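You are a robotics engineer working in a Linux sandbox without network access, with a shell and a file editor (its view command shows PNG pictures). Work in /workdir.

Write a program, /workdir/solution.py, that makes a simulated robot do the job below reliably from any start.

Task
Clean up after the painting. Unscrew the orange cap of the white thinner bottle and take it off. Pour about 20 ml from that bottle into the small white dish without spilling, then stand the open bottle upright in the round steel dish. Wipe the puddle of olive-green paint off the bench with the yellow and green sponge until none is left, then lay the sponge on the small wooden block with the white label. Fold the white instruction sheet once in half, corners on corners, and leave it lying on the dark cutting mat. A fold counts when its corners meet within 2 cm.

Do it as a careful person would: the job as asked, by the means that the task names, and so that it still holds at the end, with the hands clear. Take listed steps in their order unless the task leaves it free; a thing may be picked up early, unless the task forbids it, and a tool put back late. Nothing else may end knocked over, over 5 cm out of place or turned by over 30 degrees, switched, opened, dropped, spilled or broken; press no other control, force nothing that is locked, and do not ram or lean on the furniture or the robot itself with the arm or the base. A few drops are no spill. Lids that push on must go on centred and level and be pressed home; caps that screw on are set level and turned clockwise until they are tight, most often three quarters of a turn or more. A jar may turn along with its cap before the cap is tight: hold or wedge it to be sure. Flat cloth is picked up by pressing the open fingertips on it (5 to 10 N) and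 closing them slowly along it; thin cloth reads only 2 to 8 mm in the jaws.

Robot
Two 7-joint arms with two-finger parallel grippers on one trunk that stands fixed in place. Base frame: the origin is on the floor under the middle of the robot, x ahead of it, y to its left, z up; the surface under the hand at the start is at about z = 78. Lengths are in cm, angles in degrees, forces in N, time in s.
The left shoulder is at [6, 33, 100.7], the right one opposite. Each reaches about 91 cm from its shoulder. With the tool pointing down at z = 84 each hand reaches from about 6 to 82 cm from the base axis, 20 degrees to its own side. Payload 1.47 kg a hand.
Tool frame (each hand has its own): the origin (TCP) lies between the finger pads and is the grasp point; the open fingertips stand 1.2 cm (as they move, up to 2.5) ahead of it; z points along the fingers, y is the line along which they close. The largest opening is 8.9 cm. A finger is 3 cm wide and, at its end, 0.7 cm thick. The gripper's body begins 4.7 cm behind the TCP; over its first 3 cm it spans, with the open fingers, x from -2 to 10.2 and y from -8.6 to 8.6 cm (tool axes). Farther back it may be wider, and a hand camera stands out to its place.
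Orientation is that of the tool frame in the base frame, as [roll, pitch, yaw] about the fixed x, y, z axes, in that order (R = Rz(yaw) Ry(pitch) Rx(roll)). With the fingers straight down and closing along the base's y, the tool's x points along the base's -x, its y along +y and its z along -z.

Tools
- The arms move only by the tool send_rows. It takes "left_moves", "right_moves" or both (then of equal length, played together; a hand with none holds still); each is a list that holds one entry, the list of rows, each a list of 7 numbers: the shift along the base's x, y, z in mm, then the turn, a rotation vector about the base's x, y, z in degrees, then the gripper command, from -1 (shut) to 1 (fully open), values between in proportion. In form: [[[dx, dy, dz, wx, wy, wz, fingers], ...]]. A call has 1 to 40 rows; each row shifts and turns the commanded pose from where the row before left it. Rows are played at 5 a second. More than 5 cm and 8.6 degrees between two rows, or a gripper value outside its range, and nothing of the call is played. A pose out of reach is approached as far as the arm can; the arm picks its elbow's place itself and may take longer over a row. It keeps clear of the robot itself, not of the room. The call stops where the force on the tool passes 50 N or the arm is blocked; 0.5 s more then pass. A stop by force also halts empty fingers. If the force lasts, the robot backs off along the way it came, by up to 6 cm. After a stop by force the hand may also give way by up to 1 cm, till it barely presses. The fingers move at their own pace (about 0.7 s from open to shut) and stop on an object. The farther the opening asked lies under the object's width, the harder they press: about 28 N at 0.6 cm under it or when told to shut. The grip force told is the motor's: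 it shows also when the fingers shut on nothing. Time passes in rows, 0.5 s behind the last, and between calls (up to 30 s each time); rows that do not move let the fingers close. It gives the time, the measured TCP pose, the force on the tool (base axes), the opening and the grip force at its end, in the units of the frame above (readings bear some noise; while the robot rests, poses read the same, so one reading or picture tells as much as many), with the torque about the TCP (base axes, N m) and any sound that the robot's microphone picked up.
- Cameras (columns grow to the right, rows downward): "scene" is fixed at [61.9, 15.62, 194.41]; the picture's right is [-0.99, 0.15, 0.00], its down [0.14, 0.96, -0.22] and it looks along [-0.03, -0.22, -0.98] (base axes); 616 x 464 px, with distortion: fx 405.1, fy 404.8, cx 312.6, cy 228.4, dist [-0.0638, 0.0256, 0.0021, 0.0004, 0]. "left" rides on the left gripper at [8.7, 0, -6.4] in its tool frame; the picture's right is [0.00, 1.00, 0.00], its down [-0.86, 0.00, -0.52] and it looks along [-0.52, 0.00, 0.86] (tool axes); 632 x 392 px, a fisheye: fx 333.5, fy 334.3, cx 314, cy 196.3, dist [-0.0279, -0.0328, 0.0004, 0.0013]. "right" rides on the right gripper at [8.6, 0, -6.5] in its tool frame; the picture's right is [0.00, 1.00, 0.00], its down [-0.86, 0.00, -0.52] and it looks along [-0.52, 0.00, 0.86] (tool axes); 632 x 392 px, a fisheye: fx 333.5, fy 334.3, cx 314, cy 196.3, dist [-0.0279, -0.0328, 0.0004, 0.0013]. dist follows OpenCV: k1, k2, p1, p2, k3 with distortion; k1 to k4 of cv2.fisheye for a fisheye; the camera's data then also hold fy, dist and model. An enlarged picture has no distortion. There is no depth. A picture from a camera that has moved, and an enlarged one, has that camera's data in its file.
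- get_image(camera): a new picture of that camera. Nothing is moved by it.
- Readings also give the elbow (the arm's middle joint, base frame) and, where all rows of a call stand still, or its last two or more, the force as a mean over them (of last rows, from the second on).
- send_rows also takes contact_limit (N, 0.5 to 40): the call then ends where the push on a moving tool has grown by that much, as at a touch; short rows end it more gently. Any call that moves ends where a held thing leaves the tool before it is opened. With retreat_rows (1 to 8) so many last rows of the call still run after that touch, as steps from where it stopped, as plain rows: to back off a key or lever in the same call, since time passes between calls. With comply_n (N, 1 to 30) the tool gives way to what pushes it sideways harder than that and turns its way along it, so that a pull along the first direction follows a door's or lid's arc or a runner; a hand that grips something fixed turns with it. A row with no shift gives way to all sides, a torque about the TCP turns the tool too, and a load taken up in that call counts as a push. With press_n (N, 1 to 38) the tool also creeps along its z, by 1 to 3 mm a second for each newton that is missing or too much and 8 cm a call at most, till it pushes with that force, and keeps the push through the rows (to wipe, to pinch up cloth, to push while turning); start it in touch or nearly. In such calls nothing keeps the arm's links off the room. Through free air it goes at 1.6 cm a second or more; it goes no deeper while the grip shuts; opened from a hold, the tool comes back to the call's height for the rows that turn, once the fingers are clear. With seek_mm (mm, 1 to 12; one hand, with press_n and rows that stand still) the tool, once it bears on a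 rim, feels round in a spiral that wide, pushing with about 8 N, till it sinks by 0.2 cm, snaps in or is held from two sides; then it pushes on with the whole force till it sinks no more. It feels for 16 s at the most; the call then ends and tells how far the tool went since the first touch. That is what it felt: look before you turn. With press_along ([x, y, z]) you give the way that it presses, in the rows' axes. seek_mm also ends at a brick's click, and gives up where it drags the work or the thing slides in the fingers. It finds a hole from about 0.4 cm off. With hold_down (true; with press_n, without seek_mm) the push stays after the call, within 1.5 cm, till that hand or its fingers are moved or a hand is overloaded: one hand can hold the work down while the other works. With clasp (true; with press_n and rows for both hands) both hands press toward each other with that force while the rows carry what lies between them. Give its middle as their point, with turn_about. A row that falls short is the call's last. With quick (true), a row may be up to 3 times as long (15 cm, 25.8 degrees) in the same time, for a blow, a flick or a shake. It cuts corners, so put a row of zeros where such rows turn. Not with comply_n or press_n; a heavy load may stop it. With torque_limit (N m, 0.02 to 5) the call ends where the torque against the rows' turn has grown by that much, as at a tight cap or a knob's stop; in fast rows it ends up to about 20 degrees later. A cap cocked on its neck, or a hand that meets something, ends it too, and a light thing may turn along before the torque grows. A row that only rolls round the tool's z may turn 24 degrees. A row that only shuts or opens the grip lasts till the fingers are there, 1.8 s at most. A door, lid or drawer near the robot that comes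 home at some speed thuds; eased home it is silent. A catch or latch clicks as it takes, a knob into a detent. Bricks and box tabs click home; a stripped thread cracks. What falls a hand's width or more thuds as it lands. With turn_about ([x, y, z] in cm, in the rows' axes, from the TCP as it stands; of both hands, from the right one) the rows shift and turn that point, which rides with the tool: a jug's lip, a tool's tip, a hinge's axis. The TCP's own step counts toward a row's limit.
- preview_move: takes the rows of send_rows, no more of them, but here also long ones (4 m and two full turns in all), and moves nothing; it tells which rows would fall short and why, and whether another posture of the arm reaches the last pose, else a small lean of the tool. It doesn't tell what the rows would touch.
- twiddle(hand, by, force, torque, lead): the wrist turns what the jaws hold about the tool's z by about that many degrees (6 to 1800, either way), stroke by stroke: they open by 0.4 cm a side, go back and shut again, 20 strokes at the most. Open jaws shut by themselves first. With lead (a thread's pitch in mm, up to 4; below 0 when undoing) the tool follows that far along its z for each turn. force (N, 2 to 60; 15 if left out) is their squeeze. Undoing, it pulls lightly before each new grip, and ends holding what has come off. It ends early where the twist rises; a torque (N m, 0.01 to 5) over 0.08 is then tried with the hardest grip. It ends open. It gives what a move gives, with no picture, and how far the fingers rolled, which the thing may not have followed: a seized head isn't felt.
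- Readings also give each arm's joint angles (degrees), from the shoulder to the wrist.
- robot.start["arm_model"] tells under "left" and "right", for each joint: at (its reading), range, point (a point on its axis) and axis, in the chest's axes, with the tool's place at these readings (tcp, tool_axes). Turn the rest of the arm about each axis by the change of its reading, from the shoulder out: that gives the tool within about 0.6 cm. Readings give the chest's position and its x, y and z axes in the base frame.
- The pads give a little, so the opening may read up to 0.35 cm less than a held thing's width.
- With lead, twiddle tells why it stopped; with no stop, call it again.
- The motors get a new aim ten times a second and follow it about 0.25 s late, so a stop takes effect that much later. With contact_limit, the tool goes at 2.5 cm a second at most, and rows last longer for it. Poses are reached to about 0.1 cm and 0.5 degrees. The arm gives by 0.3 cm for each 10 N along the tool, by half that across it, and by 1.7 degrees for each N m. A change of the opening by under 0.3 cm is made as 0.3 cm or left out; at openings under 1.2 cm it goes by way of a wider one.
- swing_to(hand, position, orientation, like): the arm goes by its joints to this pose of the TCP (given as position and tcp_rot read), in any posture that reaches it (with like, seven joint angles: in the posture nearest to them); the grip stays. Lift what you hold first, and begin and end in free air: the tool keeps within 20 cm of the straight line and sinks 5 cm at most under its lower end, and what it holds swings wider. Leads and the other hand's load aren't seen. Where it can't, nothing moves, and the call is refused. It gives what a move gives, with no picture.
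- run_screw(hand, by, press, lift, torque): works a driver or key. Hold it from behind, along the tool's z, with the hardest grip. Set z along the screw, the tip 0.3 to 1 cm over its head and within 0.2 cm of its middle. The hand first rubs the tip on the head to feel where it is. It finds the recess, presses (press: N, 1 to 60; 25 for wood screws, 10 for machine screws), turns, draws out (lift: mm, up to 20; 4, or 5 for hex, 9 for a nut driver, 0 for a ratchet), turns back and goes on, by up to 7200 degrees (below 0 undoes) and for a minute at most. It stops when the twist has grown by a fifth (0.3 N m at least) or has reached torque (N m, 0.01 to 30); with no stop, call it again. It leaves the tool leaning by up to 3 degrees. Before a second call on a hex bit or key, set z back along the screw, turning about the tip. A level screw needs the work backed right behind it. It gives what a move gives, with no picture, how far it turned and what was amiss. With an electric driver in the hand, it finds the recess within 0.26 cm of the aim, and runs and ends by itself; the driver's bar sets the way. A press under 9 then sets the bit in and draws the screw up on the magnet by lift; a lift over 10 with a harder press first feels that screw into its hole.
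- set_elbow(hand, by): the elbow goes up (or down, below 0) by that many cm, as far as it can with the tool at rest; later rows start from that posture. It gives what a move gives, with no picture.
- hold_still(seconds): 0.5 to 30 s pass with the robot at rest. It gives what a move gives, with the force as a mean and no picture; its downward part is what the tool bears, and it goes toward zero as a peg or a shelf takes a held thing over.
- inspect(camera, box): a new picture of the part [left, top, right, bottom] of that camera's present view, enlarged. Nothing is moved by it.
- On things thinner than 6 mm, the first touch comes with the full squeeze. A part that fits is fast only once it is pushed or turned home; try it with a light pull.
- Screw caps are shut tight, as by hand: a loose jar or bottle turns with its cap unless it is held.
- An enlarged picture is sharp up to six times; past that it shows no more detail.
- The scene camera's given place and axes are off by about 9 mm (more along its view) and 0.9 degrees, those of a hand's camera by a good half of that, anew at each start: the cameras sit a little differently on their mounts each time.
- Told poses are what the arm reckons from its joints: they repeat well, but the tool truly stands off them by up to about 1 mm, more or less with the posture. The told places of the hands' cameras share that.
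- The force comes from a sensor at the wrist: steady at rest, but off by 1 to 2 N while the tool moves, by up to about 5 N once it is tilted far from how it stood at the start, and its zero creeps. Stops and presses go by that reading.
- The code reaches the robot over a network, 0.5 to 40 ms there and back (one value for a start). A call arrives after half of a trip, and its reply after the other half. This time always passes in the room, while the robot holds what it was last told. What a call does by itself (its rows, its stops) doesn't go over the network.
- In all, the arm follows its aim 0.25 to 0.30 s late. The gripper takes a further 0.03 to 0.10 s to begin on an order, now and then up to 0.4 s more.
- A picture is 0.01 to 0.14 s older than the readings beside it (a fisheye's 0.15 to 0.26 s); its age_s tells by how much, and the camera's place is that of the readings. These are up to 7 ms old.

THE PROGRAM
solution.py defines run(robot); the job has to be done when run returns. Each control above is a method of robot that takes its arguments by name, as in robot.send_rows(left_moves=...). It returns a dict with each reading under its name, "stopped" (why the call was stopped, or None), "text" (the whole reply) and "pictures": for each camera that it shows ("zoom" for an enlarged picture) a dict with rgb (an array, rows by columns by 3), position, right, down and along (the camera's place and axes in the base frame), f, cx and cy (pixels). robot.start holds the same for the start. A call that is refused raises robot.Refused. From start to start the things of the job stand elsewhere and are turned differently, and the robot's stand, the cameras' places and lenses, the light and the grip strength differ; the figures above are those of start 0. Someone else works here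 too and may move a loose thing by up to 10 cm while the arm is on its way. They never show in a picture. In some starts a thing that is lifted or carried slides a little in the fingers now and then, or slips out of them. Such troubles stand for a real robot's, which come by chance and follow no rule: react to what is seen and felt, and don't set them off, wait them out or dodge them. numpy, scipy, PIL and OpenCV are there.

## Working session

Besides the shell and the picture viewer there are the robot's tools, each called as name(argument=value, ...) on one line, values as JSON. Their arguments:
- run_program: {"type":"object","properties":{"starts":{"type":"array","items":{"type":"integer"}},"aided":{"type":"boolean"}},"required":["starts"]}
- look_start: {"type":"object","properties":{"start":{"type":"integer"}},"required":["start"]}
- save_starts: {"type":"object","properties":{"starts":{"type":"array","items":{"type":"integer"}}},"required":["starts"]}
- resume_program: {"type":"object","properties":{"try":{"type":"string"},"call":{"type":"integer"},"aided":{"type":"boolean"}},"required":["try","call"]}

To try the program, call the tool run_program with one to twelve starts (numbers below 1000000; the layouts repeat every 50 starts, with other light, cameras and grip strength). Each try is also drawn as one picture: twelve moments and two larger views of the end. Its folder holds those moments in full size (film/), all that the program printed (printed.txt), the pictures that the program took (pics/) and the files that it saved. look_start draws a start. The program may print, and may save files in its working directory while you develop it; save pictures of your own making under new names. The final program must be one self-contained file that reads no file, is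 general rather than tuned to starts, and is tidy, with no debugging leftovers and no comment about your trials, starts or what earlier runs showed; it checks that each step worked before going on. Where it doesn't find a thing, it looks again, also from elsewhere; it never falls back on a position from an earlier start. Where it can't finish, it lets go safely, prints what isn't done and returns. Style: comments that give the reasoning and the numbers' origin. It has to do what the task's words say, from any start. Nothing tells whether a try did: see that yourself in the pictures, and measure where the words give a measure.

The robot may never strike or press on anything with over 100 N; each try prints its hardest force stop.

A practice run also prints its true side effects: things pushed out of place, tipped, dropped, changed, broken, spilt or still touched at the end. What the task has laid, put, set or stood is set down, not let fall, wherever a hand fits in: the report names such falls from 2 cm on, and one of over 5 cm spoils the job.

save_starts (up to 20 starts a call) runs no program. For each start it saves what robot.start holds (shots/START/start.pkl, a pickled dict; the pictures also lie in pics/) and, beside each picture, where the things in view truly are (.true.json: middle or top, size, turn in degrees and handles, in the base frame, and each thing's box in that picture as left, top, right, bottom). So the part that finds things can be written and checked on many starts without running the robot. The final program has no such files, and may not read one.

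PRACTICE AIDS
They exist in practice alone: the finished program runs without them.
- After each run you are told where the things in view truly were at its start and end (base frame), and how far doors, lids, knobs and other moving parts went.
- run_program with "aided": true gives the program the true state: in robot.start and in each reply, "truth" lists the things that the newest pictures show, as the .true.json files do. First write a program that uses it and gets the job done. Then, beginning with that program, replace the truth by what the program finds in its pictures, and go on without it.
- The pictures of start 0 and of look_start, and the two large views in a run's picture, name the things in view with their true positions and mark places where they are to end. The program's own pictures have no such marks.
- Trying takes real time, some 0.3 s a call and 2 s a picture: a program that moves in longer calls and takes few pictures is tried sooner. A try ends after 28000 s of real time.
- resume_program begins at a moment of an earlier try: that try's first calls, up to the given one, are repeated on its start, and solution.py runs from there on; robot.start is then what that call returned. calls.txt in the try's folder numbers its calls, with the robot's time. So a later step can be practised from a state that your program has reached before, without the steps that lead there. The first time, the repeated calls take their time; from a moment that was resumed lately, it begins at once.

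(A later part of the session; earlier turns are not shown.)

```bash
cd /workdir && cat src/head.txt && cat src/c_hand.py src/d_calib.py
```

```text
"""Cleans up after the painting: opens the thinner bottle, pours 20 ml, stands the bottle in the
steel dish, wipes up the paint, lays the sponge on the block and folds the instruction sheet.

Lengths are in cm and angles in degrees, in the robot's base frame. All places come from the two
hand cameras. Each thing is looked at again just before a hand goes to it, since it may have been moved.
"""

import sys  #DEV
from a_geom import *
from b_view import *


# --------------------------------------------------------------------- hands

OPEN = 8.9
CLEAR = 98.0  # at this height the fingers pass 4 cm over the bottle, the tallest thing on the bench


class Hand:
    """One arm with its gripper and camera. Both hands share `state`, the newest readings."""

    def __init__(self, robot, state, side):
        self.robot, self.state, self.side = robot, state, side
        self.sign = 1 if side == "left" else -1
        self.shoulder = np.array([6.0, 33.0 * self.sign, 100.7])
        self.opening = OPEN
        self.carrying = False
        self.held_width = 0.0
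        self.mount, self.tone = np.zeros(6), WOOD
        self.first_sight = View(state["pictures"][side]), self.pos, self.rot

    def call(self, name, **arguments):
        reply = getattr(self.robot, name)(**arguments)
        self.state.update(reply)
        self.state.setdefault('trace', []).append((name, self.side, self.state['time_s'], self.pos, self.rot, self.reading('joint angles'), self.reading('elbow'), (self.width, float(self.reading('gripper_force'))), self.reading('force'), reply.get('stopped'), sys._getframe(1).f_code.co_name))  #DEV
        if self.carrying and ("left the" in (reply.get("stopped") or "") or not self.presses(self.held_width, 0.9)):
            self.carrying = False
            print('  SLIP', self.side, reply["stopped"], self.pos, self.state["time_s"], self.width, self.reading("gripper_force"))  #DEV
            raise Slipped(f"it slipped out of the {self.side} hand")
        return reply

    def reading(self, name):
        return np.array(self.state[f"{self.side}_{name}"], float)

    @property
    def pos(self):
        return self.reading("position")

    @property
    def rot(self):
        return Rotation.from_euler("xyz", self.reading("tcp_rot"), degrees=True).as_matrix()

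    @property
    def width(self):
        return float(self.reading("gripper_width"))

    def outward(self, point):
        """The azimuth from the shoulder to the point."""
        return azimuth(np.asarray(point) - self.shoulder)

    def reaches(self, point, limit=67.0):
        """Pointing down, the tool gets 71 cm from the shoulder; the rest is margin."""
        return apart(point, self.shoulder) <= limit

    def moves(self, rows):
        """Rows of six numbers as send_rows takes them, with the jaws' command added."""
        jaw = float(np.clip(2 * self.opening / OPEN - 1, -1, 1))
        return {f"{self.side}_moves": [[[*map(float, row), jaw] for row in rows]]}

    def send(self, rows, **options):
        """Plays rows of six numbers; returns why they were stopped, or None."""
        for first in range(0, len(rows), 40):
            stopped = self.call("send_rows", **self.moves(rows[first:first + 40]), **options)["stopped"]
            if stopped:
                print('  STOP', self.side, stopped[15:110])  #DEV
                return stopped
        return None

    def path(self, poses, step=3.5, turn=8.0, **options):
        """Straight lines through (position, orientation) poses, `step` cm and `turn` degrees a row."""
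        pos, rot, rows = self.pos, self.rot, []
        for next_pos, next_rot in poses:
            shift, swing = next_pos - pos, turn_of(next_rot @ rot.T)
            count = int(max(np.linalg.norm(shift) / step, np.linalg.norm(swing) / turn)) + 1
            rows += [[*(10 * shift / count), *(swing / count)]] * count
            pos, rot = next_pos, next_rot
        return self.send(rows, **options)

    def move(self, pos, rot=None, **options):
        return self.path([(pos, self.rot if rot is None else rot)], **options)

    def shift(self, by, **options):
        return self.move(self.pos + by, **options)

    def travel(self, pos, rot, step=3.5, turn=8.0):
        """A straight move that turns the way round that the last joint allows: its stop lies
        where the camera faces the arm's own shoulder, so the camera never passes that side."""
        start = self.pos
        (tilt0, camera0), (tilt1, camera1) = tilt_and_camera(self.rot), tilt_and_camera(rot)
        by_joint = self.outward(start) + self.sign * self.reading("joint angles")[6]
        camera0 = by_joint + wrap(camera0 - by_joint)
        camera1 = self.outward(pos) + wrap(camera1 - self.outward(pos))
        count = int(max(np.linalg.norm(pos - start) / step,
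                        np.hypot(camera1 - camera0, np.linalg.norm(tilt1 - tilt0)) / turn) * 1.03) + 1
        poses = [(start + (pos - start) * part,
                  matrix(tilt0 + (tilt1 - tilt0) * part) @ pointing(camera0 + (camera1 - camera0) * part))
                 for part in np.linspace(0, 1, count + 1)[1:]]
        self.path(poses, step=step, turn=turn)
        self.arrive(pos, rot)

    def arrive(self, pos, rot):
        """Checks that a pose in free air was reached, and makes up a shortfall once."""
        for last in (False, True):
            if np.linalg.norm(self.pos - pos) < 0.5 and np.linalg.norm(turn_of(rot @ self.rot.T)) < 2:
                return
            print('  SHORT', self.side, self.pos - pos, turn_of(rot @ self.rot.T), self.reading("joint angles"))  #DEV
            if last:
                raise Trouble(f"the {self.side} hand can't get to {np.round(pos)}")
            self.move(pos, rot, step=2.0)

    def rise(self, z, **options):
        if self.pos[2] < z - 0.5:
            self.move(at(self.pos, z), **options)

    def grip(self, opening, rows=1, **options):
        """Drives the jaws to that opening and returns the one they came to."""
        self.opening = opening
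        self.send([np.zeros(6)] * rows, **options)
        return self.width

    def presses(self, width, slack):
        """Whether the jaws press on something of about that width."""
        return abs(self.width - width) < slack and self.reading("gripper_force") > 1.5

    def hold(self, opening, width):
        """Closes on a thing of that width; true if the jaws then have it."""
        self.held_width = self.grip(opening)
        self.carrying = self.presses(width, 0.5)
        print('  hold', self.side, self.width, self.reading("gripper_force"))  #DEV
        return self.carrying

    def release(self, opening):
        self.carrying = False
        self.grip(opening)

    def touch(self, depth, limit=3.0):
        """Sinks by up to `depth`; true if it met something."""
        return "force" in (self.shift(-Z * depth, step=0.4, contact_limit=limit) or "")

    def picture(self, name, **arguments):
        # A picture is up to 0.26 s old: without a pause it shows the arm still settling.
        time.sleep(0.4)
        pictures = self.call(name, camera=self.side, **arguments)["pictures"]
        return View(pictures.get("zoom") or pictures[self.side], self.mount, self.tone)

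    def look(self):
        return self.picture("get_image")

    def zoom(self, point, radius):
        """An enlarged picture of what lies within `radius` cm of a point."""
        first, first_pos, first_rot = self.first_sight
        point = first_pos + first_rot @ self.rot.T @ (point - self.pos)
        height, width = first.rgb.shape[:2]
        half = min(np.arctan(radius / np.linalg.norm(point - first.position)) * first.f, height / 2)
        u, v = np.clip(first.project(point), half, [width - half, height - half])
        return self.picture("inspect", box=[int(u - half), int(v - half), int(u + half), int(v + half)])

    def park(self):
        """Out to its own side, clear of the other arm's work and high above the bench."""
        self.rise(CLEAR)
        home = np.array([34.0, 50.0 * self.sign, 108.0])
        if self.reading("joint angles")[5] < 0:
            # The wrist has gone over to its other side, where it has little range: swing it back.
            print('  UNFLIP', self.side, self.reading("joint angles"))  #DEV
            self.rise(108)
            self.call("swing_to", hand=self.side, position=[40.0, 35.0 * self.sign, 115.0],
                      orientation=[180.0, 0.0, 0.0], like=[0, -10, 0, 110, 0, 90, 0])
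        self.travel(home, pointing(0))


def shift_both(left, right, by):
    """Both hands go the same way together, half a cm a row."""
    count = min(int(np.linalg.norm(by) / 0.5) + 1, 40)
    rows = [np.r_[10 * by / count, 0, 0, 0]] * count
    left.call("send_rows", **left.moves(rows), **right.moves(rows))
from a_geom import *
from b_view import *

BENCH = 78.0


class Plan:
    """A picture redrawn as a map of the level z, `cell` cm a pixel; rows go along x, columns along y."""

    def __init__(self, view, middle, half, z, cell):
        half = np.broadcast_to(half, 2)
        self.origin, self.cell, self.z = np.asarray(middle[:2]) - half, cell, z
        rows, columns = np.mgrid[:int(2 * half[0] / cell), :int(2 * half[1] / cell)]
        self.points = self.place(rows, columns)
        self.pixels = view.project(self.points).astype(np.float32)
        self.rgb = self.draw(view.rgb)
        self.seen = self.draw(view.usable) > 0.99

    def draw(self, image):
        return cv2.remap(image, self.pixels[..., 0], self.pixels[..., 1], cv2.INTER_LINEAR)

    def place(self, row, column):
        return np.stack(np.broadcast_arrays(self.origin[0] + row * self.cell,
                                            self.origin[1] + column * self.cell, self.z), -1)


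def texture(plan):
    """The fine pattern of a map, free of shading."""
    grey = np.log(plan.rgb.astype(np.float32).sum(-1) + 30)
    return np.clip(cv2.GaussianBlur(grey, (0, 0), 1.0) - cv2.GaussianBlur(grey, (0, 0), 5), -0.08, 0.08)


def peak(score):
    """The row and column of an array's maximum, to a fraction of a pixel; None on its border."""
    row, column = np.unravel_index(np.argmax(score), score.shape)
    if not (0 < row < score.shape[0] - 1 and 0 < column < score.shape[1] - 1):
        return None
    lines = score[row - 1:row + 2, column], score[row, column - 1:column + 2]
    return np.array([row, column]) + [(a - c) / (2 * (a - 2 * b + c) - 1e-9) for a, b, c in lines]


def shared_marks(first, second, patch=14, search=22):
    """Pairs of places at which two maps show the same mark on the bench."""
    (a, pattern_a, bare_a), (b, pattern_b, bare_b) = first, second
    both = cv2.erode((bare_a & bare_b).astype(np.uint8), np.ones((2 * patch + 1,) * 2), borderValue=0)
    reach = patch + search
    both[:reach], both[-reach:], both[:, :reach], both[:, -reach:] = 0, 0, 0, 0
    corners = cv2.goodFeaturesToTrack(pattern_a, 120, 0.001, 12, mask=both, blockSize=15)
    for column, row in [] if corners is None else corners[:, 0].astype(int):
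        score = cv2.matchTemplate(pattern_b[row - reach:row + reach + 1, column - reach:column + reach + 1],
                                  pattern_a[row - patch:row + patch + 1, column - patch:column + patch + 1],
                                  cv2.TM_CCOEFF_NORMED)
        best = peak(score)
        if best is None or score.max() < 0.6:
            continue
        # Wood grain matches itself all along its run: only a peak that stands alone is a mark.
        rows, columns = np.indices(score.shape)
        if score[np.hypot(rows - best[0], columns - best[1]) > 5].max() < score.max() - 0.06:
            yield a.place(row, column), b.place(row + best[0] - search, column + best[1] - search)


def calibrate(shots):
    """Finds how the two hand cameras truly sit on their mounts. `shots` are (side, view) with the
    hands turned different ways; with the right mounts, all put a mark at the same place."""
    maps = []
    for _, view in shots:
        plan = Plan(view, (50, 0), (32, 64), BENCH, 0.125)
        red, green, blue = np.moveaxis(cv2.blur(plan.rgb, (9, 9)).astype(float), -1, 0)
        near = np.linalg.norm(plan.points - view.position, axis=-1) < 62
        maps.append((plan, texture(plan), plan.seen & near & (red + green > 2.5 * blue)))
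    groups = []
    for i in range(len(shots)):
        for j in range(i):
            pairs = np.array(list(shared_marks(maps[i], maps[j])))
            if len(pairs):
                groups.append([(shots[k][0], shots[k][1], shots[k][1].project(pairs[:, n]))
                               for n, k in enumerate((i, j))])

    def misses(mounts):
        mount = {"left": mounts[:6], "right": mounts[6:]}
        places = [[View(view.picture, mount[side]).on_level(pixels, BENCH) for side, view, pixels in group]
                  for group in groups]
        return np.concatenate([(a - b)[:, :2] for a, b in places])

    mounts = np.zeros(12)
    if not groups:
        raise Trouble("the cameras see no marks on the bench")
    # The mounts are off by about half a cm and half a degree: a weak pull toward zero.
    for scale in (0.6, 0.25, 0.08):
        mounts = least_squares(lambda m: np.r_[misses(m).ravel(), 0.1 * m], mounts,
                               loss="cauchy", f_scale=scale).x
    miss = np.linalg.norm(misses(mounts), axis=1)  #DEV
    print('  calib', len(miss), (miss < 0.2).sum(), np.median(miss).round(3), mounts)  #DEV
    return {"left": mounts[:6], "right": mounts[6:]}
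```

```bash
cd /workdir && cat src/e_find.py src/f_room.py src/g_liquid.py
```

```text
from d_calib import *


# -------------------------------------------------------------- finding things

# Each test gives 0 to 1 for every pixel. Redness reads about 0.3 on the cap, 0.11 on the bench,
# 0.05 on the block, 0 on white and steel, -0.25 on paint and -0.65 on the sponge's green side;
# warmth about 0.73 on wood, 0.2 on steel and 0.1 on white; light 0 on wood and 0.85 on paper.

def orange(redness, warmth, light):
    return ramp(redness, 0.14, 0.25)


def grey(redness, warmth, light):
    return ramp(warmth, 0.58, 0.32) * ramp(redness, -0.2, -0.1)


def white(redness, warmth, light):
    return grey(redness, warmth, light) * ramp(light, -0.6, -0.15)


def white_or_orange(*tints):
    return np.maximum(white(*tints), orange(*tints))


def paper(redness, warmth, light):
    return ramp(warmth, 0.45, 0.2) * ramp(light, 0.2, 0.65)


def green(redness, warmth, light):
    return ramp(redness, -0.28, -0.48)


def olive(redness, warmth, light):
    return ramp(redness, 0.0, -0.16) * ramp(warmth, 0.15, 0.35)


def tan(redness, warmth, light):
    return ramp(redness, 0.12, 0.04) * ramp(redness, -0.15, -0.05) * ramp(warmth, 0.3, 0.45)


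def wood(redness, warmth, light):
    return ramp(np.abs(redness - 0.1), 0.12, 0.08) * ramp(warmth, 0.25, 0.4) * ramp(light, -1.2, -0.9)


def circle(radius, z):
    return np.array([at(radius * heading(angle), z) for angle in range(0, 360, 10)])


def oblong(length, width, z, corner=0.01):
    """A rectangle with rounded corners, its length along x."""
    ring = circle(corner, z)
    return ring + np.sign(circle(1, 0) + [1e-6, 1e-6, 0]) * [length / 2 - corner, width / 2 - corner, 0]


class Shape:
    """A convex thing as its level outlines, the top one first, and the test for its colour.
    A pose is (x, y, turn); `period` is the turn that leaves it the same, 0 if it is round."""

    def __init__(self, name, colour, outlines, period=0):
        self.name, self.colour, self.outlines, self.period = name, colour, outlines, period
        self.top = outlines[0][0, 2]
        self.radius = np.hypot(*outlines[0][:, :2].T).max()

    def raised(self, by):
        return Shape(self.name, self.colour, [outline + by * Z for outline in self.outlines], self.period)

    def placed(self, pose, points=None):
        points = np.concatenate(self.outlines) if points is None else points
        return points @ matrix(Z * pose[2]).T + at(pose, 0)

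    def silhouette(self, pose, view, count=64):
        """Points along its outline as the camera sees it, on the level of its top, and their normals."""
        rays = self.placed(pose) - view.position
        flat = view.position + rays * ((self.top - view.position[2]) / rays[:, 2])[:, None]
        hull = flat[cv2.convexHull(flat[:, :2].astype(np.float32), returnPoints=False)[:, 0]]
        hull = np.roll(hull, -np.argmax(hull @ heading(pose[2] + 33)), 0)
        hull = np.vstack([hull, hull[:1]])
        run = np.r_[0, np.cumsum(np.linalg.norm(np.diff(hull, axis=0), axis=1))]
        ring = np.stack([np.interp(np.linspace(0, run[-1], count + 1), run, column) for column in hull.T], -1)
        normals = np.cross(np.diff(ring, axis=0), Z)
        return (ring[1:] + ring[:-1]) / 2, normals / np.linalg.norm(normals, axis=1)[:, None]

    def contrast(self, pose, view, image):
        """How much more it has its colour just inside the outline than just outside, and the
        share of the outline that is in sight."""
        edge, normals = self.silhouette(pose, view)
        gaps = np.array([0.06, 0.15, 0.3, 0.5])[:, None, None]
        inside, outside = (view.sample(image, edge + side * gaps * normals) for side in (-1, 1))
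        seen = inside[..., 1] * outside[..., 1]
        return (seen * (inside[..., 0] - outside[..., 0])).sum() / (seen.sum() + 1), seen.mean()

    def images(self, views):
        return [np.dstack([self.colour(*view.tints), view.usable]).astype(np.float32) for view in views]

    def guesses(self, views, images, middle, half, count):
        """The best matches of its top face on the map that the views make together."""
        cell = 0.25
        rows, columns = np.mgrid[:int(2 * half[0] / cell), :int(2 * half[1] / cell)]
        points = np.dstack([middle[0] - half[0] + rows * cell, middle[1] - half[1] + columns * cell,
                            np.full(rows.shape, self.top)])
        total = np.zeros(rows.shape + (2,), np.float32)
        for view, image in zip(views, images):
            weight = (30 / np.linalg.norm(points - view.position, axis=-1)) ** 2
            total += view.sample(image * image[..., 1:], points) * weight[..., None]
        level = np.where(total[..., 1] > 0.05, total[..., 0] / (total[..., 1] + 1e-6), 0.3).astype(np.float32)
        size = int((self.radius + 1.5) / cell)
        turns = np.arange(0, max(self.period, 1), 10 if self.radius < 10 else 3)
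        scores = []
        for turn in turns:
            face = np.zeros((2 * size + 1,) * 2, np.uint8)
            corners = self.placed((0, 0, turn), self.outlines[0])[:, 1::-1] / cell + size
            cv2.fillPoly(face, [np.round(corners * 16).astype(np.int32)], 1, shift=4)
            border = cv2.dilate(face, cv2.getStructuringElement(cv2.MORPH_ELLIPSE, (9, 9))) - face
            scores.append(cv2.filter2D(level, -1, face / face.sum() - border / border.sum()))
        best, turn = np.max(scores, 0), turns[np.argmax(scores, 0)]
        peaks = np.argwhere((best == ndimage.maximum_filter(best, 13)) & (best > max(0.15, 0.5 * best.max())))
        peaks = sorted(map(tuple, peaks), key=lambda index: -best[index])[:count]
        return [np.r_[points[index][:2], turn[index]] for index in peaks]

    def fit(self, views, images, pose):
        """The pose near a guess that fits the views best, and its contrast. Near views count more."""
        weights = [self.contrast(pose, view, image)[1] for view, image in zip(views, images)]
        used = [(view, image, weight / np.sum((at(pose, self.top) - view.position) ** 2))
                for view, image, weight in zip(views, images, weights) if weight > 0.55]
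        used = sorted(used, key=lambda entry: -entry[2])[:5]
        if not used:
            return pose, 0.0
        steps = np.diag([0.3, 0.3, 20 / self.radius])[:3 if self.period else 2]

        def cost(change):
            return -np.average([self.contrast(pose + change @ steps, view, image)[0] for view, image, _ in used],
                               weights=[weight for *_, weight in used])

        result = minimize(cost, np.zeros(len(steps)), method="Nelder-Mead", options={
            "initial_simplex": np.vstack([np.zeros(len(steps)), np.eye(len(steps))]), "xatol": 0.04, "fatol": 1})
        return pose + result.x @ steps, -result.fun

    def matches(self, views, middle, half, count=4):
        """Its likely poses within `half` of a middle, with their contrasts, the best first."""
        images = self.images(views)
        half = np.broadcast_to(half, 2) + self.radius
        found = [self.fit(views, images, pose) for pose in self.guesses(views, images, middle, half, count)]
        return sorted(found, key=lambda match: -match[1])


# Sizes and heights in cm, as measured on the things.
CAP = Shape("cap", orange, [circle(1.27, 89.9), circle(1.3, 88.5)])
LOOSE_CAP = Shape("loose cap", orange, [circle(1.27, 79.45), circle(1.3, BENCH)])
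BOTTLE_OUTLINE = np.array([[-5.5, 2.2, 0], [2.9, 2.2, 0], [6.4, 1.3, 0], [6.4, -1.3, 0], [2.9, -2.2, 0], [-5.5, -2.2, 0]])
FALLEN = Shape("fallen bottle", white_or_orange,
               [BOTTLE_OUTLINE @ matrix(X * roll) + 80.2 * Z for roll in range(0, 180, 30)], 360)
DISH = Shape("white dish", white, [circle(3.38, 80.25), circle(2.4, BENCH)])
STEEL = Shape("steel dish", grey, [circle(5.45, 82.15)])
SPONGE = Shape("sponge", green, [oblong(9.3, 6.3, 81.2, 0.8), oblong(9.3, 6.3, 80.6, 0.8)], 180)
LABEL = Shape("block's label", white, [oblong(7.0, 2.8, 79.75)], 180)
BLOCK = Shape("block", tan, [oblong(14.0, 10.0, 79.75)], 180)
SHEET = Shape("sheet", paper, [oblong(29.7, 21.0, 78.2)], 180)


def tone_of(views):
    """How a camera shows the bench: the median of its wood-coloured pixels."""
    logs = np.concatenate([view.logs[view.usable > 0][::7] for view in views])
    return np.median(logs[(logs[:, 0] > 0.15) & (logs[:, 1] < -0.2)], axis=0)
from e_find import *
from c_hand import *


# ---------------------------------------------------------- what stands where

FOUND = 0.22  # the least outline contrast that counts as the thing; a clear view gives about 0.6
ALL_BENCH = (48, 0), (28, 56)  # the middle and the half sides of what the hands reach

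# What each thing takes up: half length, half width, corner radius and top.
BOTTLE = "the open bottle"
ROOM_TAKEN = {BOTTLE: (0, 0, 2.2, 91.0), CAP: (0, 0, 2.2, 89.9), LOOSE_CAP: (0, 0, 1.3, 79.5),
              FALLEN: (6, 2.2, 0, 82.4), DISH: (0, 0, 3.4, 80.3), STEEL: (0, 0, 5.5, 82.2),
              SPONGE: (4.2, 2.7, 0.5, 81.2), BLOCK: (7, 5, 0, 79.8), SHEET: (14.85, 10.5, 0, 78.4)}


def hand_points(pos, rot, width):
    """Points on the gripper's outside: fingers, knuckles, body and camera."""
    side, tip = width / 2, tip_ahead(width)
    half = [(x, y, z) for x in (-1.5, 1.5) for y, z in
            ((side, tip), (side + 0.8, tip), (side + 1.5, -2.0), (3.9 + 0.38 * width, -3.5), (6.3 + 0.26 * width, -5.0))]
    half += [(x, y, -7.0) for x in (-3.8, 0, 3.8) for y in (0, 3.0, 6.0)]
    half += [(x, 2.0, z) for x in (7.0, 10.2) for z in (-4.7, -8.0)]
    return pos + np.vstack([half, np.multiply(half, [1, -1, 1])]) @ rot.T


def arm_points(shoulder, pos, rot):
    """Points along the wrist and the lower forearm, which reach about 7 cm round them. The wrist
    is 24.7 cm behind the TCP, and the forearm joins it 7.6 cm off the tool's axis."""
    wrist = pos - 24.7 * rot[:, 2]
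    elbow = (shoulder + wrist) / 2 + 15 * Z
    side = np.cross(rot[:, 2], np.cross(elbow - wrist, rot[:, 2]))
    joint = wrist + 7.6 * side / np.linalg.norm(side)
    return np.array([wrist + 9 * rot[:, 2], wrist, joint, joint + 0.2 * (elbow - joint), joint + 0.4 * (elbow - joint)])


class Room:
    """Where the things are, as last seen, and where the bench is bare."""

    def __init__(self):
        self.poses, self.lookalikes, self.taken = {}, {}, dict(ROOM_TAKEN)
        self.bench = self.bare = self.puddle = None

    def map_bench(self, views):
        plans = [Plan(view, (48, 0), (32, 62), BENCH, 0.5) for view in views]
        votes = sum(plan.seen * plan.draw(wood(*view.tints)) for plan, view in zip(plans, views))
        self.bench = plans[0].points
        bare = votes > 0.5 * sum(plan.seen for plan in plans) + 0.01
        self.bare = ndimage.binary_closing(bare, np.ones((3, 3)))  # closes the joints between planks

    def find_puddle(self, views):
        plans = [Plan(view, (48, 0), (32, 62), BENCH, 0.5) for view in views]
        paint = sum(plan.seen * plan.draw(olive(*view.tints)) for plan, view in zip(plans, views))
        paint = ndimage.binary_opening(paint > 0.5 * sum(plan.seen for plan in plans) + 0.01, np.ones((3, 3)))
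        labels, count = ndimage.label(paint)
        self.puddle = self.bench[labels == 1 + np.argmax(np.bincount(labels[paint] - 1))] if count else None

    def learn(self, shape, views, area=ALL_BENCH):
        """Searches the views for a thing; true if it is there."""
        matches = (LABEL if shape is BLOCK else shape).matches(views, *area)
        others = self.lookalikes.get(shape, [])
        matches = [(pose, score) for pose, score in matches
                   if score > FOUND and all(apart(pose, other) > 4 for other in others)]
        if not matches:
            return False
        pose = matches[0][0]
        if shape is BLOCK:
            # The label lies across one end, 5 cm from the middle; the block's tan tells which end.
            ends = [np.r_[pose[:2] + 5 * heading(pose[2] + side)[:2], pose[2] + side] for side in (-90, 90)]
            images = BLOCK.images(views)
            pose = max(ends, key=lambda end: sum(BLOCK.contrast(end, view, image)[0]
                                                 for view, image in zip(views, images)))
        if shape not in self.poses:
            self.lookalikes[shape] = [other for other, _ in matches[1:] if apart(other, matches[0][0]) > 7]
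        self.poses[shape] = pose
        print('  found', shape.name, pose, [round(s, 2) for _, s in matches])  #DEV
        return True

    def refind(self, shape, views):
        """Looks for a thing where it was, then as far round as someone may have moved it."""
        if shape not in self.poses:
            return self.learn(shape, views)
        return any(self.learn(shape, views, (self.poses[shape], half)) for half in
                   ((7, 17) if shape is BLOCK else (1.5, 12)))

    def gaps(self, shape, points):
        """The level distance of points from a thing's outline; below 0 over it."""
        *half, radius, _ = self.taken[shape]
        pose = self.poses[shape]
        out = np.abs((points - at(pose, 0)) @ matrix(Z * pose[2]))[..., :2] - half
        return np.linalg.norm(np.maximum(out, 0), axis=-1) + np.minimum(out.max(-1), 0) - radius

    def clearance(self, points, without=()):
        """How near a set of points, or each of an array of sets, comes to any thing but those named."""
        nearest = np.inf
        for shape in self.poses:
            if shape not in without:
                gaps, over = self.gaps(shape, points), points[..., 2] - self.taken[shape][3]
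                nearest = np.minimum(nearest, np.where(over > 0, np.hypot(np.maximum(gaps, 0), over), gaps).min(-1))
        return nearest

    def highest(self, points, margin, without=()):
        """The highest top within `margin` of the points, seen from above."""
        return max([BENCH] + [self.taken[shape][3] for shape in self.poses
                              if shape not in without and self.gaps(shape, points).min() < margin])

    def free_spot(self, radius, cost, without=()):
        """The cheapest spot with that much bare bench round it, or else nearly that much."""
        free = self.bare.copy()
        for shape in self.poses:
            gaps = self.gaps(shape, self.bench)
            free = free | (gaps < 1.5) if shape in without else free
        for shape in self.poses:
            if shape not in without:
                free &= self.gaps(shape, self.bench) > 0
        # The floor looks like the bench, so keep behind the line that the things stand on.
        free &= self.bench[..., 0] > min(pose[0] for pose in self.poses.values()) - 2
        room = ndimage.distance_transform_edt(free) * 0.5
        costs = cost(self.bench) + 10 * np.maximum(radius - room, 0) + np.where(room > radius - 1.5, 0, np.inf)
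        if not np.isfinite(costs.min()):
            raise Trouble("there is no free place on the bench")
        return self.bench[np.unravel_index(np.argmin(costs), costs.shape)]
from f_room import *


# ------------------------------------------------- the bottle's mouth and the dish

MOUTH = 0.97  # inner radius of the neck


def find_mouth(view, pos, rot):
    """Fits the open mouth, dark inside its white ring. `pos` is where it is expected, and the x
    of `rot` the bottle's axis; it may have slid and tipped in the plane of x and z, as between
    jaws. Returns its middle and axes, or None if it isn't there."""
    light = cv2.GaussianBlur(view.logs[..., 2], (0, 0), 1.0)
    ring = circle(1, 0)[:, [2, 0, 1]]

    def placed(change):
        return pos + rot @ change[:3], rot @ matrix(Y * change[3])

    def contrast(middles, axes, gaps=(0.02, 0.045)):
        def brightness(radius):
            return view.sample(light, np.atleast_2d(middles)[:, None] + radius * ring @ axes.T)
        return np.mean([np.clip(brightness(MOUTH + gap) - brightness(MOUTH - 2 * gap), -0.2, 0.7).mean(1)
                        for gap in gaps], 0)

    def refine(start):
        fit = minimize(lambda change: -contrast(*placed(change))[0], start, method="Nelder-Mead", options={
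            "initial_simplex": np.vstack([start, start + np.diag([0.1, 0.05, 0.05, 2])]), "xatol": 0.01, "fatol": 1})
        print('  mouth', fit.x, round(-fit.fun, 2))  #DEV
        return placed(fit.x) if -fit.fun > 0.2 else None

    shifts = np.mgrid[-1.6:1.61:0.16, -0.2:0.21:0.1, -1.2:1.21:0.06].reshape(3, -1).T
    tips = np.arange(-15, 16, 5)
    scores = np.array([contrast(pos + shifts @ rot.T, rot @ matrix(Y * tip), [0.05]) for tip in tips])
    tip, shift = np.unravel_index(np.argmax(scores), scores.shape)
    return refine(np.r_[shifts[shift], tips[tip]])


# The dish's inside, measured on enlarged pictures: depth under the rim and radius, in cm.
WALL_DEPTH, WALL_RADIUS = [0.0, 1.66, 1.89], [3.24, 2.75, 2.1]


def volume_at(depth):
    """The ml in the dish when the surface lies that deep under the rim."""
    depths = np.linspace(min(depth, WALL_DEPTH[-1]), WALL_DEPTH[-1], 60)
    return float(np.mean(np.pi * np.interp(depths, WALL_DEPTH, WALL_RADIUS) ** 2) * (depths[-1] - depths[0]))


def find_rim(view, pose):
    """The middle of the dish's rim. Its size in the picture gives its distance, so that the
    thinner's depth is measured against the rim itself."""
    whiteness = view.tints[1]
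    rays, radii = circle(1, 0), np.linspace(3.0, 3.75, 76)
    middle = at(pose, DISH.top)
    points = middle + rays[:, None] * radii[:, None]
    rise = np.diff(cv2.blur(view.sample(whiteness, points), (3, 1)), axis=1)
    inside = view.sample(view.usable, points).min(1) > 0.99
    sharp = inside & (rise.max(1) > 0.035)
    if sharp.sum() < 12:
        return None
    edge = (points[np.arange(len(rays)), rise.argmax(1)] + rays * 0.005)[sharp]
    x, y, radius = least_squares(lambda c: np.hypot(edge[:, 0] - c[0], edge[:, 1] - c[1]) - c[2],
                                 [*middle[:2], DISH.radius], loss="cauchy", f_scale=0.02).x
    return view.position + (np.array([x, y, DISH.top]) - view.position) * DISH.radius / radius


DEPTHS = np.arange(0.12, 2.2, 0.01)  # past the floor's depth they run in across the floor


def wall_tint(view, rim, away):
    """Green over red down the dish's wall, for a fan of directions that the bottle doesn't hide."""
    radii = np.interp(DEPTHS, [*WALL_DEPTH, 2.2], [*WALL_RADIUS, 1.2])
    rays = np.array([heading(away + turn) for turn in range(-110, 111, 4)])
    points = rim + rays[:, None] * radii[:, None] - Z * np.minimum(DEPTHS, WALL_DEPTH[-1])[:, None]
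    return np.ma.array(view.sample(-view.logs[..., 0], points), mask=view.sample(view.usable, points) < 0.99)


def poured(tint, empty):
    """The ml in the dish. The thinner is nearly clear, but tints what lies under it by 0.02 to
    0.15 against the empty dish; its edge is where a quarter of the strongest tint sets in."""
    change = np.ma.median(tint - empty, axis=0).filled(0)
    change = ndimage.median_filter(change - np.median(change[DEPTHS < 0.35]), 7)
    if change.max() < 0.018:
        return 0.0
    dry = np.flatnonzero(change[:np.argmax(change)] < max(change.max() / 4, 0.009))
    return volume_at(DEPTHS[dry[-1]]) if len(dry) else 0.0
```

```bash
cd /workdir && sed -n 1,300p src/h_job.py
```

```text
from g_liquid import *


# --------------------------------------------------------------------- the job

# Where the hands meet, and the way the right one points there: well to the left of its forearm,
# as in pouring. In line with the forearm, the wrist could go over to its other side.
MEETING, APPROACH = np.array([52.0, 12.0, 98.0]), 80.0
ON_CAP = MEETING + 7.1 * Z  # the left hand there, with the right one 5.5 cm above the bottle's bottom
WAITING = np.array([42.0, -25.0, 108.0])  # the right hand on its way to and from there
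BOTTLE_HEIGHT = 11.6
DOSE = 20.0  # ml


def plan_wipe(paint, rooms, end):
    """Picks a turn of the hand and landing places, as cells of 0.25 cm, that bring the paint under
    the sponge. `rooms` tells for each turn where the sponge may go, `end` which end to prefer."""
    plans = []
    for camera, allowed in rooms.items():
        along, across = np.tensordot(matrix(-Z * camera)[:2, :2], np.mgrid[-22:23, -22:23] / 4, 1)
        inset = np.minimum(4.5 - np.abs(along), 3.0 - np.abs(across))
        # Paint is taken up best well inside the outline, but not under the middle, which the jaws squeeze.
        uptake = np.sqrt(np.clip(inset, 0, 3)) * (1 + ramp(np.abs(along), 1, 2.7) + 0.02 * end * along)
        rest, stops = paint.copy(), []
        while len(stops) < 4:
            gain = cv2.filter2D(rest, -1, uptake, borderType=cv2.BORDER_CONSTANT) * allowed
            stop = np.unravel_index(np.argmax(gain), gain.shape)
            if gain[stop] < 0.01:
                break
            stops.append(stop)
            landing = np.zeros_like(rest)
            landing[stop] = 1
            rest = rest * (cv2.filter2D(landing, -1, 1.0 * (inset > 0), borderType=cv2.BORDER_CONSTANT) < 0.5)
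        plans.append((rest.sum() / paint.sum() * 20 + len(stops) + abs(camera - 45) / 300, camera, allowed, stops))
    return min(plans, key=lambda plan: plan[0])[1:]


class Job:

    def __init__(self, robot):
        state = dict(robot.start)
        self.left, self.right = Hand(robot, state, "left"), Hand(robot, state, "right")
        self.room = Room()
        self.log = []  #DEV
        self.cap_fell = False
        self.mouth = np.array([6.1, 0.0, 0.0]), np.eye(3)  # in the right tool's frame

    def other(self, hand):
        return self.right if hand is self.left else self.left

    # ---- looking

    def survey(self):
        """Looks over the bench from three sides with each hand, fits the cameras and finds the things."""
        hands = self.left, self.right
        shots = [(hand.side, hand.first_sight[0]) for hand in hands]
        for hand in hands:
            hand.travel(np.array([33.0, 28.0 * hand.sign, 112.0]), pointing(-170 * hand.sign))
            shots.append((hand.side, hand.look()))
        for hand in hands:
            for pos, rot in (([42.0, 10.0 * hand.sign, 110.0], pointing(-90 * hand.sign)),
                             ([40.0, 22.0 * hand.sign, 110.0], pointing(0, 31))):
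                hand.travel(np.array(pos), rot)
                shots.append((hand.side, hand.look()))
            hand.park()
        mounts = calibrate(shots)
        views = []
        for hand in hands:
            own = [view for side, view in shots if side == hand.side]
            hand.mount, hand.tone = mounts[hand.side], tone_of(own)
            views += [View(view.picture, hand.mount, hand.tone) for view in own]
        self.room.map_bench(views)
        self.room.find_puddle(views)
        for shape in CAP, DISH, STEEL, SPONGE, BLOCK, SHEET:
            self.room.learn(shape, views)

    def look_around(self):
        """New views of the bench, taken by the hands that are free."""
        views = []
        for hand in self.left, self.right:
            if not hand.carrying:
                for y in 44.0, 24.0, 4.0:
                    hand.travel(np.array([37.0, y * hand.sign, 112.0]), pointing(0, 25))
                    views.append(hand.look())
                hand.park()
        return views

    def place_of(self, shape):
        """The thing's pose; if it hasn't been seen yet, it is looked for from other places."""
        if shape not in self.room.poses and not self.room.learn(shape, self.look_around()):
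            raise Trouble(f"the {shape.name} can't be found")
        return self.room.poses[shape]

    def spot(self, hand, shape):
        """Finds the thing anew from where the hand is; failing that, from higher up on either side."""
        old, pos, rot = self.room.poses[shape], hand.pos, hand.rot
        views = [hand.look()]
        if self.room.refind(shape, views):
            return self.room.poses[shape]
        hand.rise(108)
        for side in 1, -1:
            camera = hand.outward(old) + 70 * side
            hand.travel(at(pos, 108), pointing(camera, 8) if not hand.carrying else pointing(camera))
            views.append(hand.look())
        if not self.room.refind(shape, views[1:]):
            raise Trouble(f"the {shape.name} is no longer where it was")
        hand.travel(at(pos, 108), rot)
        return self.room.poses[shape]

    # ---- taking and setting down

    def roomiest(self, hand, pos, cameras, opening, without):
        """Of the given sides for the camera, the one that leaves the gripper most room. Among
        roomy ones, that which keeps the last joint nearest to the middle of its range."""
        def merit(camera):
            room = self.room.clearance(hand_points(pos, pointing(camera), opening), without)
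            twist = abs(wrap(camera - hand.outward(pos)))
            return min(room, 2.5) - twist / 180 - 10 * (twist > 165)
        return pointing(max(cameras, key=merit))

    def take(self, hand, shape, z, opening, squeeze, width, cameras):
        """Takes a thing from above with the TCP at height z. False if it lies out of that hand's reach."""
        hover = max(shape.top + 6.5, 94.0)
        for _ in range(5):
            pose = self.place_of(shape)
            if not hand.reaches(pose):
                hand.rise(CLEAR)
                return False
            rot = self.roomiest(hand, at(pose, z), cameras(pose), opening, [shape])
            hand.opening = opening
            if apart(hand.pos, pose) > 2:
                hand.rise(CLEAR)
                hand.travel(at(pose, CLEAR), rot)
            hand.travel(at(pose, hover), rot)
            seen = self.spot(hand, shape)
            if apart(seen, pose) > 1.5 or shape.period and abs(wrap(seen[2] - pose[2], shape.period)) > 10:
                continue
            rot = self.roomiest(hand, at(seen, z), cameras(seen), opening, [shape])
            hand.travel(at(seen, hover - 2), rot)
            if not hand.move(at(seen, z), step=0.5, contact_limit=4) and hand.hold(squeeze, width):
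                return True
            hand.release(opening)
            hand.move(at(seen, hover), step=2)
        raise Trouble(f"the {shape.name} can't be gripped")

    def set_down(self, hand, spot, z, opening):
        """Lowers the load till it bears, which it should at height z, and lets go. If it bears
        at another height it is lifted again, and the result is false."""
        hand.move(at(spot, z + 2.5), step=2)
        touched = hand.touch(4.0, limit=2.5)
        print('  set down', touched, hand.pos[2] - z)  #DEV
        if not touched or not -1.0 < hand.pos[2] - z < 1.3:
            hand.shift(Z * 5, step=2)
            return False
        hand.release(opening)
        hand.shift(Z * 3, step=1.5)
        hand.rise(CLEAR)
        return True

    def carry(self, hand, spot, rot, underside, shape):
        """Carries a load, whose underside hangs that far under the TCP, just over what is in its way."""
        way = np.linspace(hand.pos, at(spot, hand.pos[2]), 40)
        z = self.room.highest(way, shape.radius + 3, [shape]) + 1.5 + underside
        for pos in way[::4]:
            while self.room.clearance(hand_points(at(pos, z), rot, hand.width), [shape]) < 5 and z < CLEAR:
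                z += 1
        hand.rise(z, step=2)
        hand.travel(at(spot, max(z, hand.pos[2])), rot, step=2.5, turn=6)

    def put_on_bench(self, hand, shape, z, opening, room, cameras, cost):
        """Sets the load down on the cheapest spot with that much room round it, and parks the hand."""
        for _ in range(3):
            spot = self.room.free_spot(room, cost, [shape])
            rot = self.roomiest(hand, at(spot, z), cameras, opening, [shape])
            self.carry(hand, spot, rot, z - BENCH, shape)
            if self.set_down(hand, spot, z, opening):
                self.room.poses[shape] = at(spot, azimuth(rot[:, 0]))
                return hand.park()
            self.room.bare &= np.linalg.norm(self.room.bench - spot, axis=-1) > room  # something has been put there
        raise Trouble(f"the {shape.name} can't be set down")

    def between_hands(self, shape):
        """The cost of spots that both hands should reach well, near to where the thing lies."""
        def cost(points):
            spans = [np.linalg.norm((points - hand.shoulder)[..., :2], axis=-1) for hand in (self.left, self.right)]
            near = np.linalg.norm(points[..., :2] - self.room.poses[shape][:2], axis=-1)
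            return near + 5 * np.maximum(np.maximum(*spans) - 61, 0)
        return cost

    def despite_slips(self, step, shape):
        """Does a step that takes a thing up, and begins it anew when the thing slips out."""
        for _ in range(4):
            try:
                return step()
            except Slipped:
                self.room.poses.pop(shape, None)  # it may have bounced anywhere
                self.clear_hands()
        raise Trouble(f"the {shape.name} keeps slipping out of the fingers")

    def clear_hands(self):
        """Stands whatever a hand still holds on a free spot, and parks both hands."""
        for hand in self.left, self.right:
            if hand.carrying:
                spot = self.room.free_spot(7, lambda points: np.abs(np.linalg.norm(points - hand.shoulder, axis=-1) - 55))
                hand.rise(CLEAR + 8)  # a bottle that hangs by its neck then passes over the dishes
                hand.move(at(spot, hand.pos[2]), step=2)
                hand.touch(hand.pos[2] - BENCH)
            if hand.pos[2] < CLEAR + 9:
                hand.release(OPEN)
                hand.shift(-5 * hand.rot[:, 2], step=2)
            hand.park()

    # ---- the bottle

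    def bring_bottle(self):
        """The right hand moves the bottle into the left one's reach."""
        right, grip = self.right, 85.9  # the fingers on the straight part, the cap 0.7 cm under the palm
        self.left.park()
        if not self.take(right, CAP, grip, 7.5, 0, 4.35, lambda pose: range(0, 360, 15)):
            raise Trouble("the bottle is out of reach")
        self.put_on_bench(right, CAP, grip, 7.5, 5, range(0, 360, 15), self.between_hands(CAP))

    def bottle_has_fallen(self):
        """If the bottle's place isn't known, it is looked for both standing and lying."""
        if CAP not in self.room.poses:
            views = self.look_around()
            scores = {shape: [0] + [score for _, score in shape.matches(views, *ALL_BENCH)] for shape in (CAP, FALLEN)}
            self.room.learn(max(scores, key=lambda shape: max(scores[shape])), views)
        return FALLEN in self.room.poses

    def lift_standing(self):
        """The left hand lifts the bottle by its cap, and the right one comes in level to its middle."""
        left, right = self.left, self.right
        for _ in range(3):
            if self.take(left, CAP, 90.6, 5.5, 0, 2.56, lambda pose: [APPROACH - 90]):
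                break
            self.bring_bottle()
        else:
            raise Trouble("the bottle stays out of reach")
        del self.room.poses[CAP]
        left.rise(ON_CAP[2] - 6, step=2.5)
        left.travel(ON_CAP, pointing(APPROACH - 90), step=2.5)
        level, ahead = pointing(APPROACH, 90), heading(APPROACH)
        right.opening = OPEN
        right.travel(WAITING, pointing(APPROACH, 30))
        right.travel(MEETING - 9 * ahead + 2 * Z, pointing(APPROACH, 50))
        right.travel(MEETING - 7 * ahead, level)
        right.move(MEETING, level, step=1.5)
        if not right.hold(0, 4.35):
            raise Trouble("the right hand doesn't get hold of the bottle")

    def lift_fallen(self):
        """The right hand takes the lying bottle with its camera on the cap's side, which is the
        same hold as on a standing one, rights it, and the left hand comes down on the cap."""
        left, right = self.left, self.right
        if not self.take(right, FALLEN, 80.9, 7.5, 0, 4.35, lambda pose: [pose[2]]):
            raise Trouble("the bottle has rolled out of reach")
        del self.room.poses[FALLEN]
        right.rise(CLEAR + 4, step=2.5)
        right.travel(WAITING, pointing(APPROACH, 30))
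        right.travel(MEETING, pointing(APPROACH, 45), step=2.5, turn=5)
        right.travel(MEETING - 0.6 * heading(APPROACH), pointing(APPROACH, 90), turn=5)  # it sits nearer the fingertips
        left.opening = 4.5
        left.travel(ON_CAP + 5 * Z, pointing(APPROACH - 90))
        left.move(ON_CAP, step=0.5, contact_limit=4)
        if not left.hold(0, 2.56):
            raise Trouble("the left hand doesn't get hold of the cap")

    def uncap(self):
        """The right hand holds the bottle in the air while the left one unscrews the cap."""
        left = self.left
        if self.bottle_has_fallen():
            self.lift_fallen()
        else:
            self.lift_standing()
        left.carrying = False
        for _ in range(8):
            # Short turns keep the left camera away from the right one.
            why = left.call("twiddle", hand="left", by=-150, force=30, torque=1.5, lead=-3)["stopped"] or ""
            print('  twiddle', why[:80], left.width, left.reading("force"), self.right.reading("force"))  #DEV
            if "come off" in why:
                on_neck, left.opening = left.pos, 0
                left.shift(3 * Z, step=1)
                if left.hold(0, 2.56) or self.see_mouth():
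                    return
                left.release(4)  # it has slipped back on the neck
                left.move(on_neck, step=1)
        raise Trouble("the cap doesn't come off")

    def put_cap_aside(self):
        """Lays the cap far enough to the left to keep the two arms apart."""
        def cost(points):
            return np.linalg.norm(points[..., :2] - [40, 45], axis=-1) + np.where(points[..., 1] > 22, 0, np.inf)

        left = self.left
        if left.carrying or self.take(left, LOOSE_CAP, 80.8, 5.5, 0, 2.56, lambda pose: range(0, 360, 15)):
            self.put_on_bench(left, LOOSE_CAP, 80.5, 4.5, 8, range(-45, 46, 15), cost)

    def free_left_hand(self):
        """Puts the cap away. One that slips out is left where it falls till the open bottle stands."""
```

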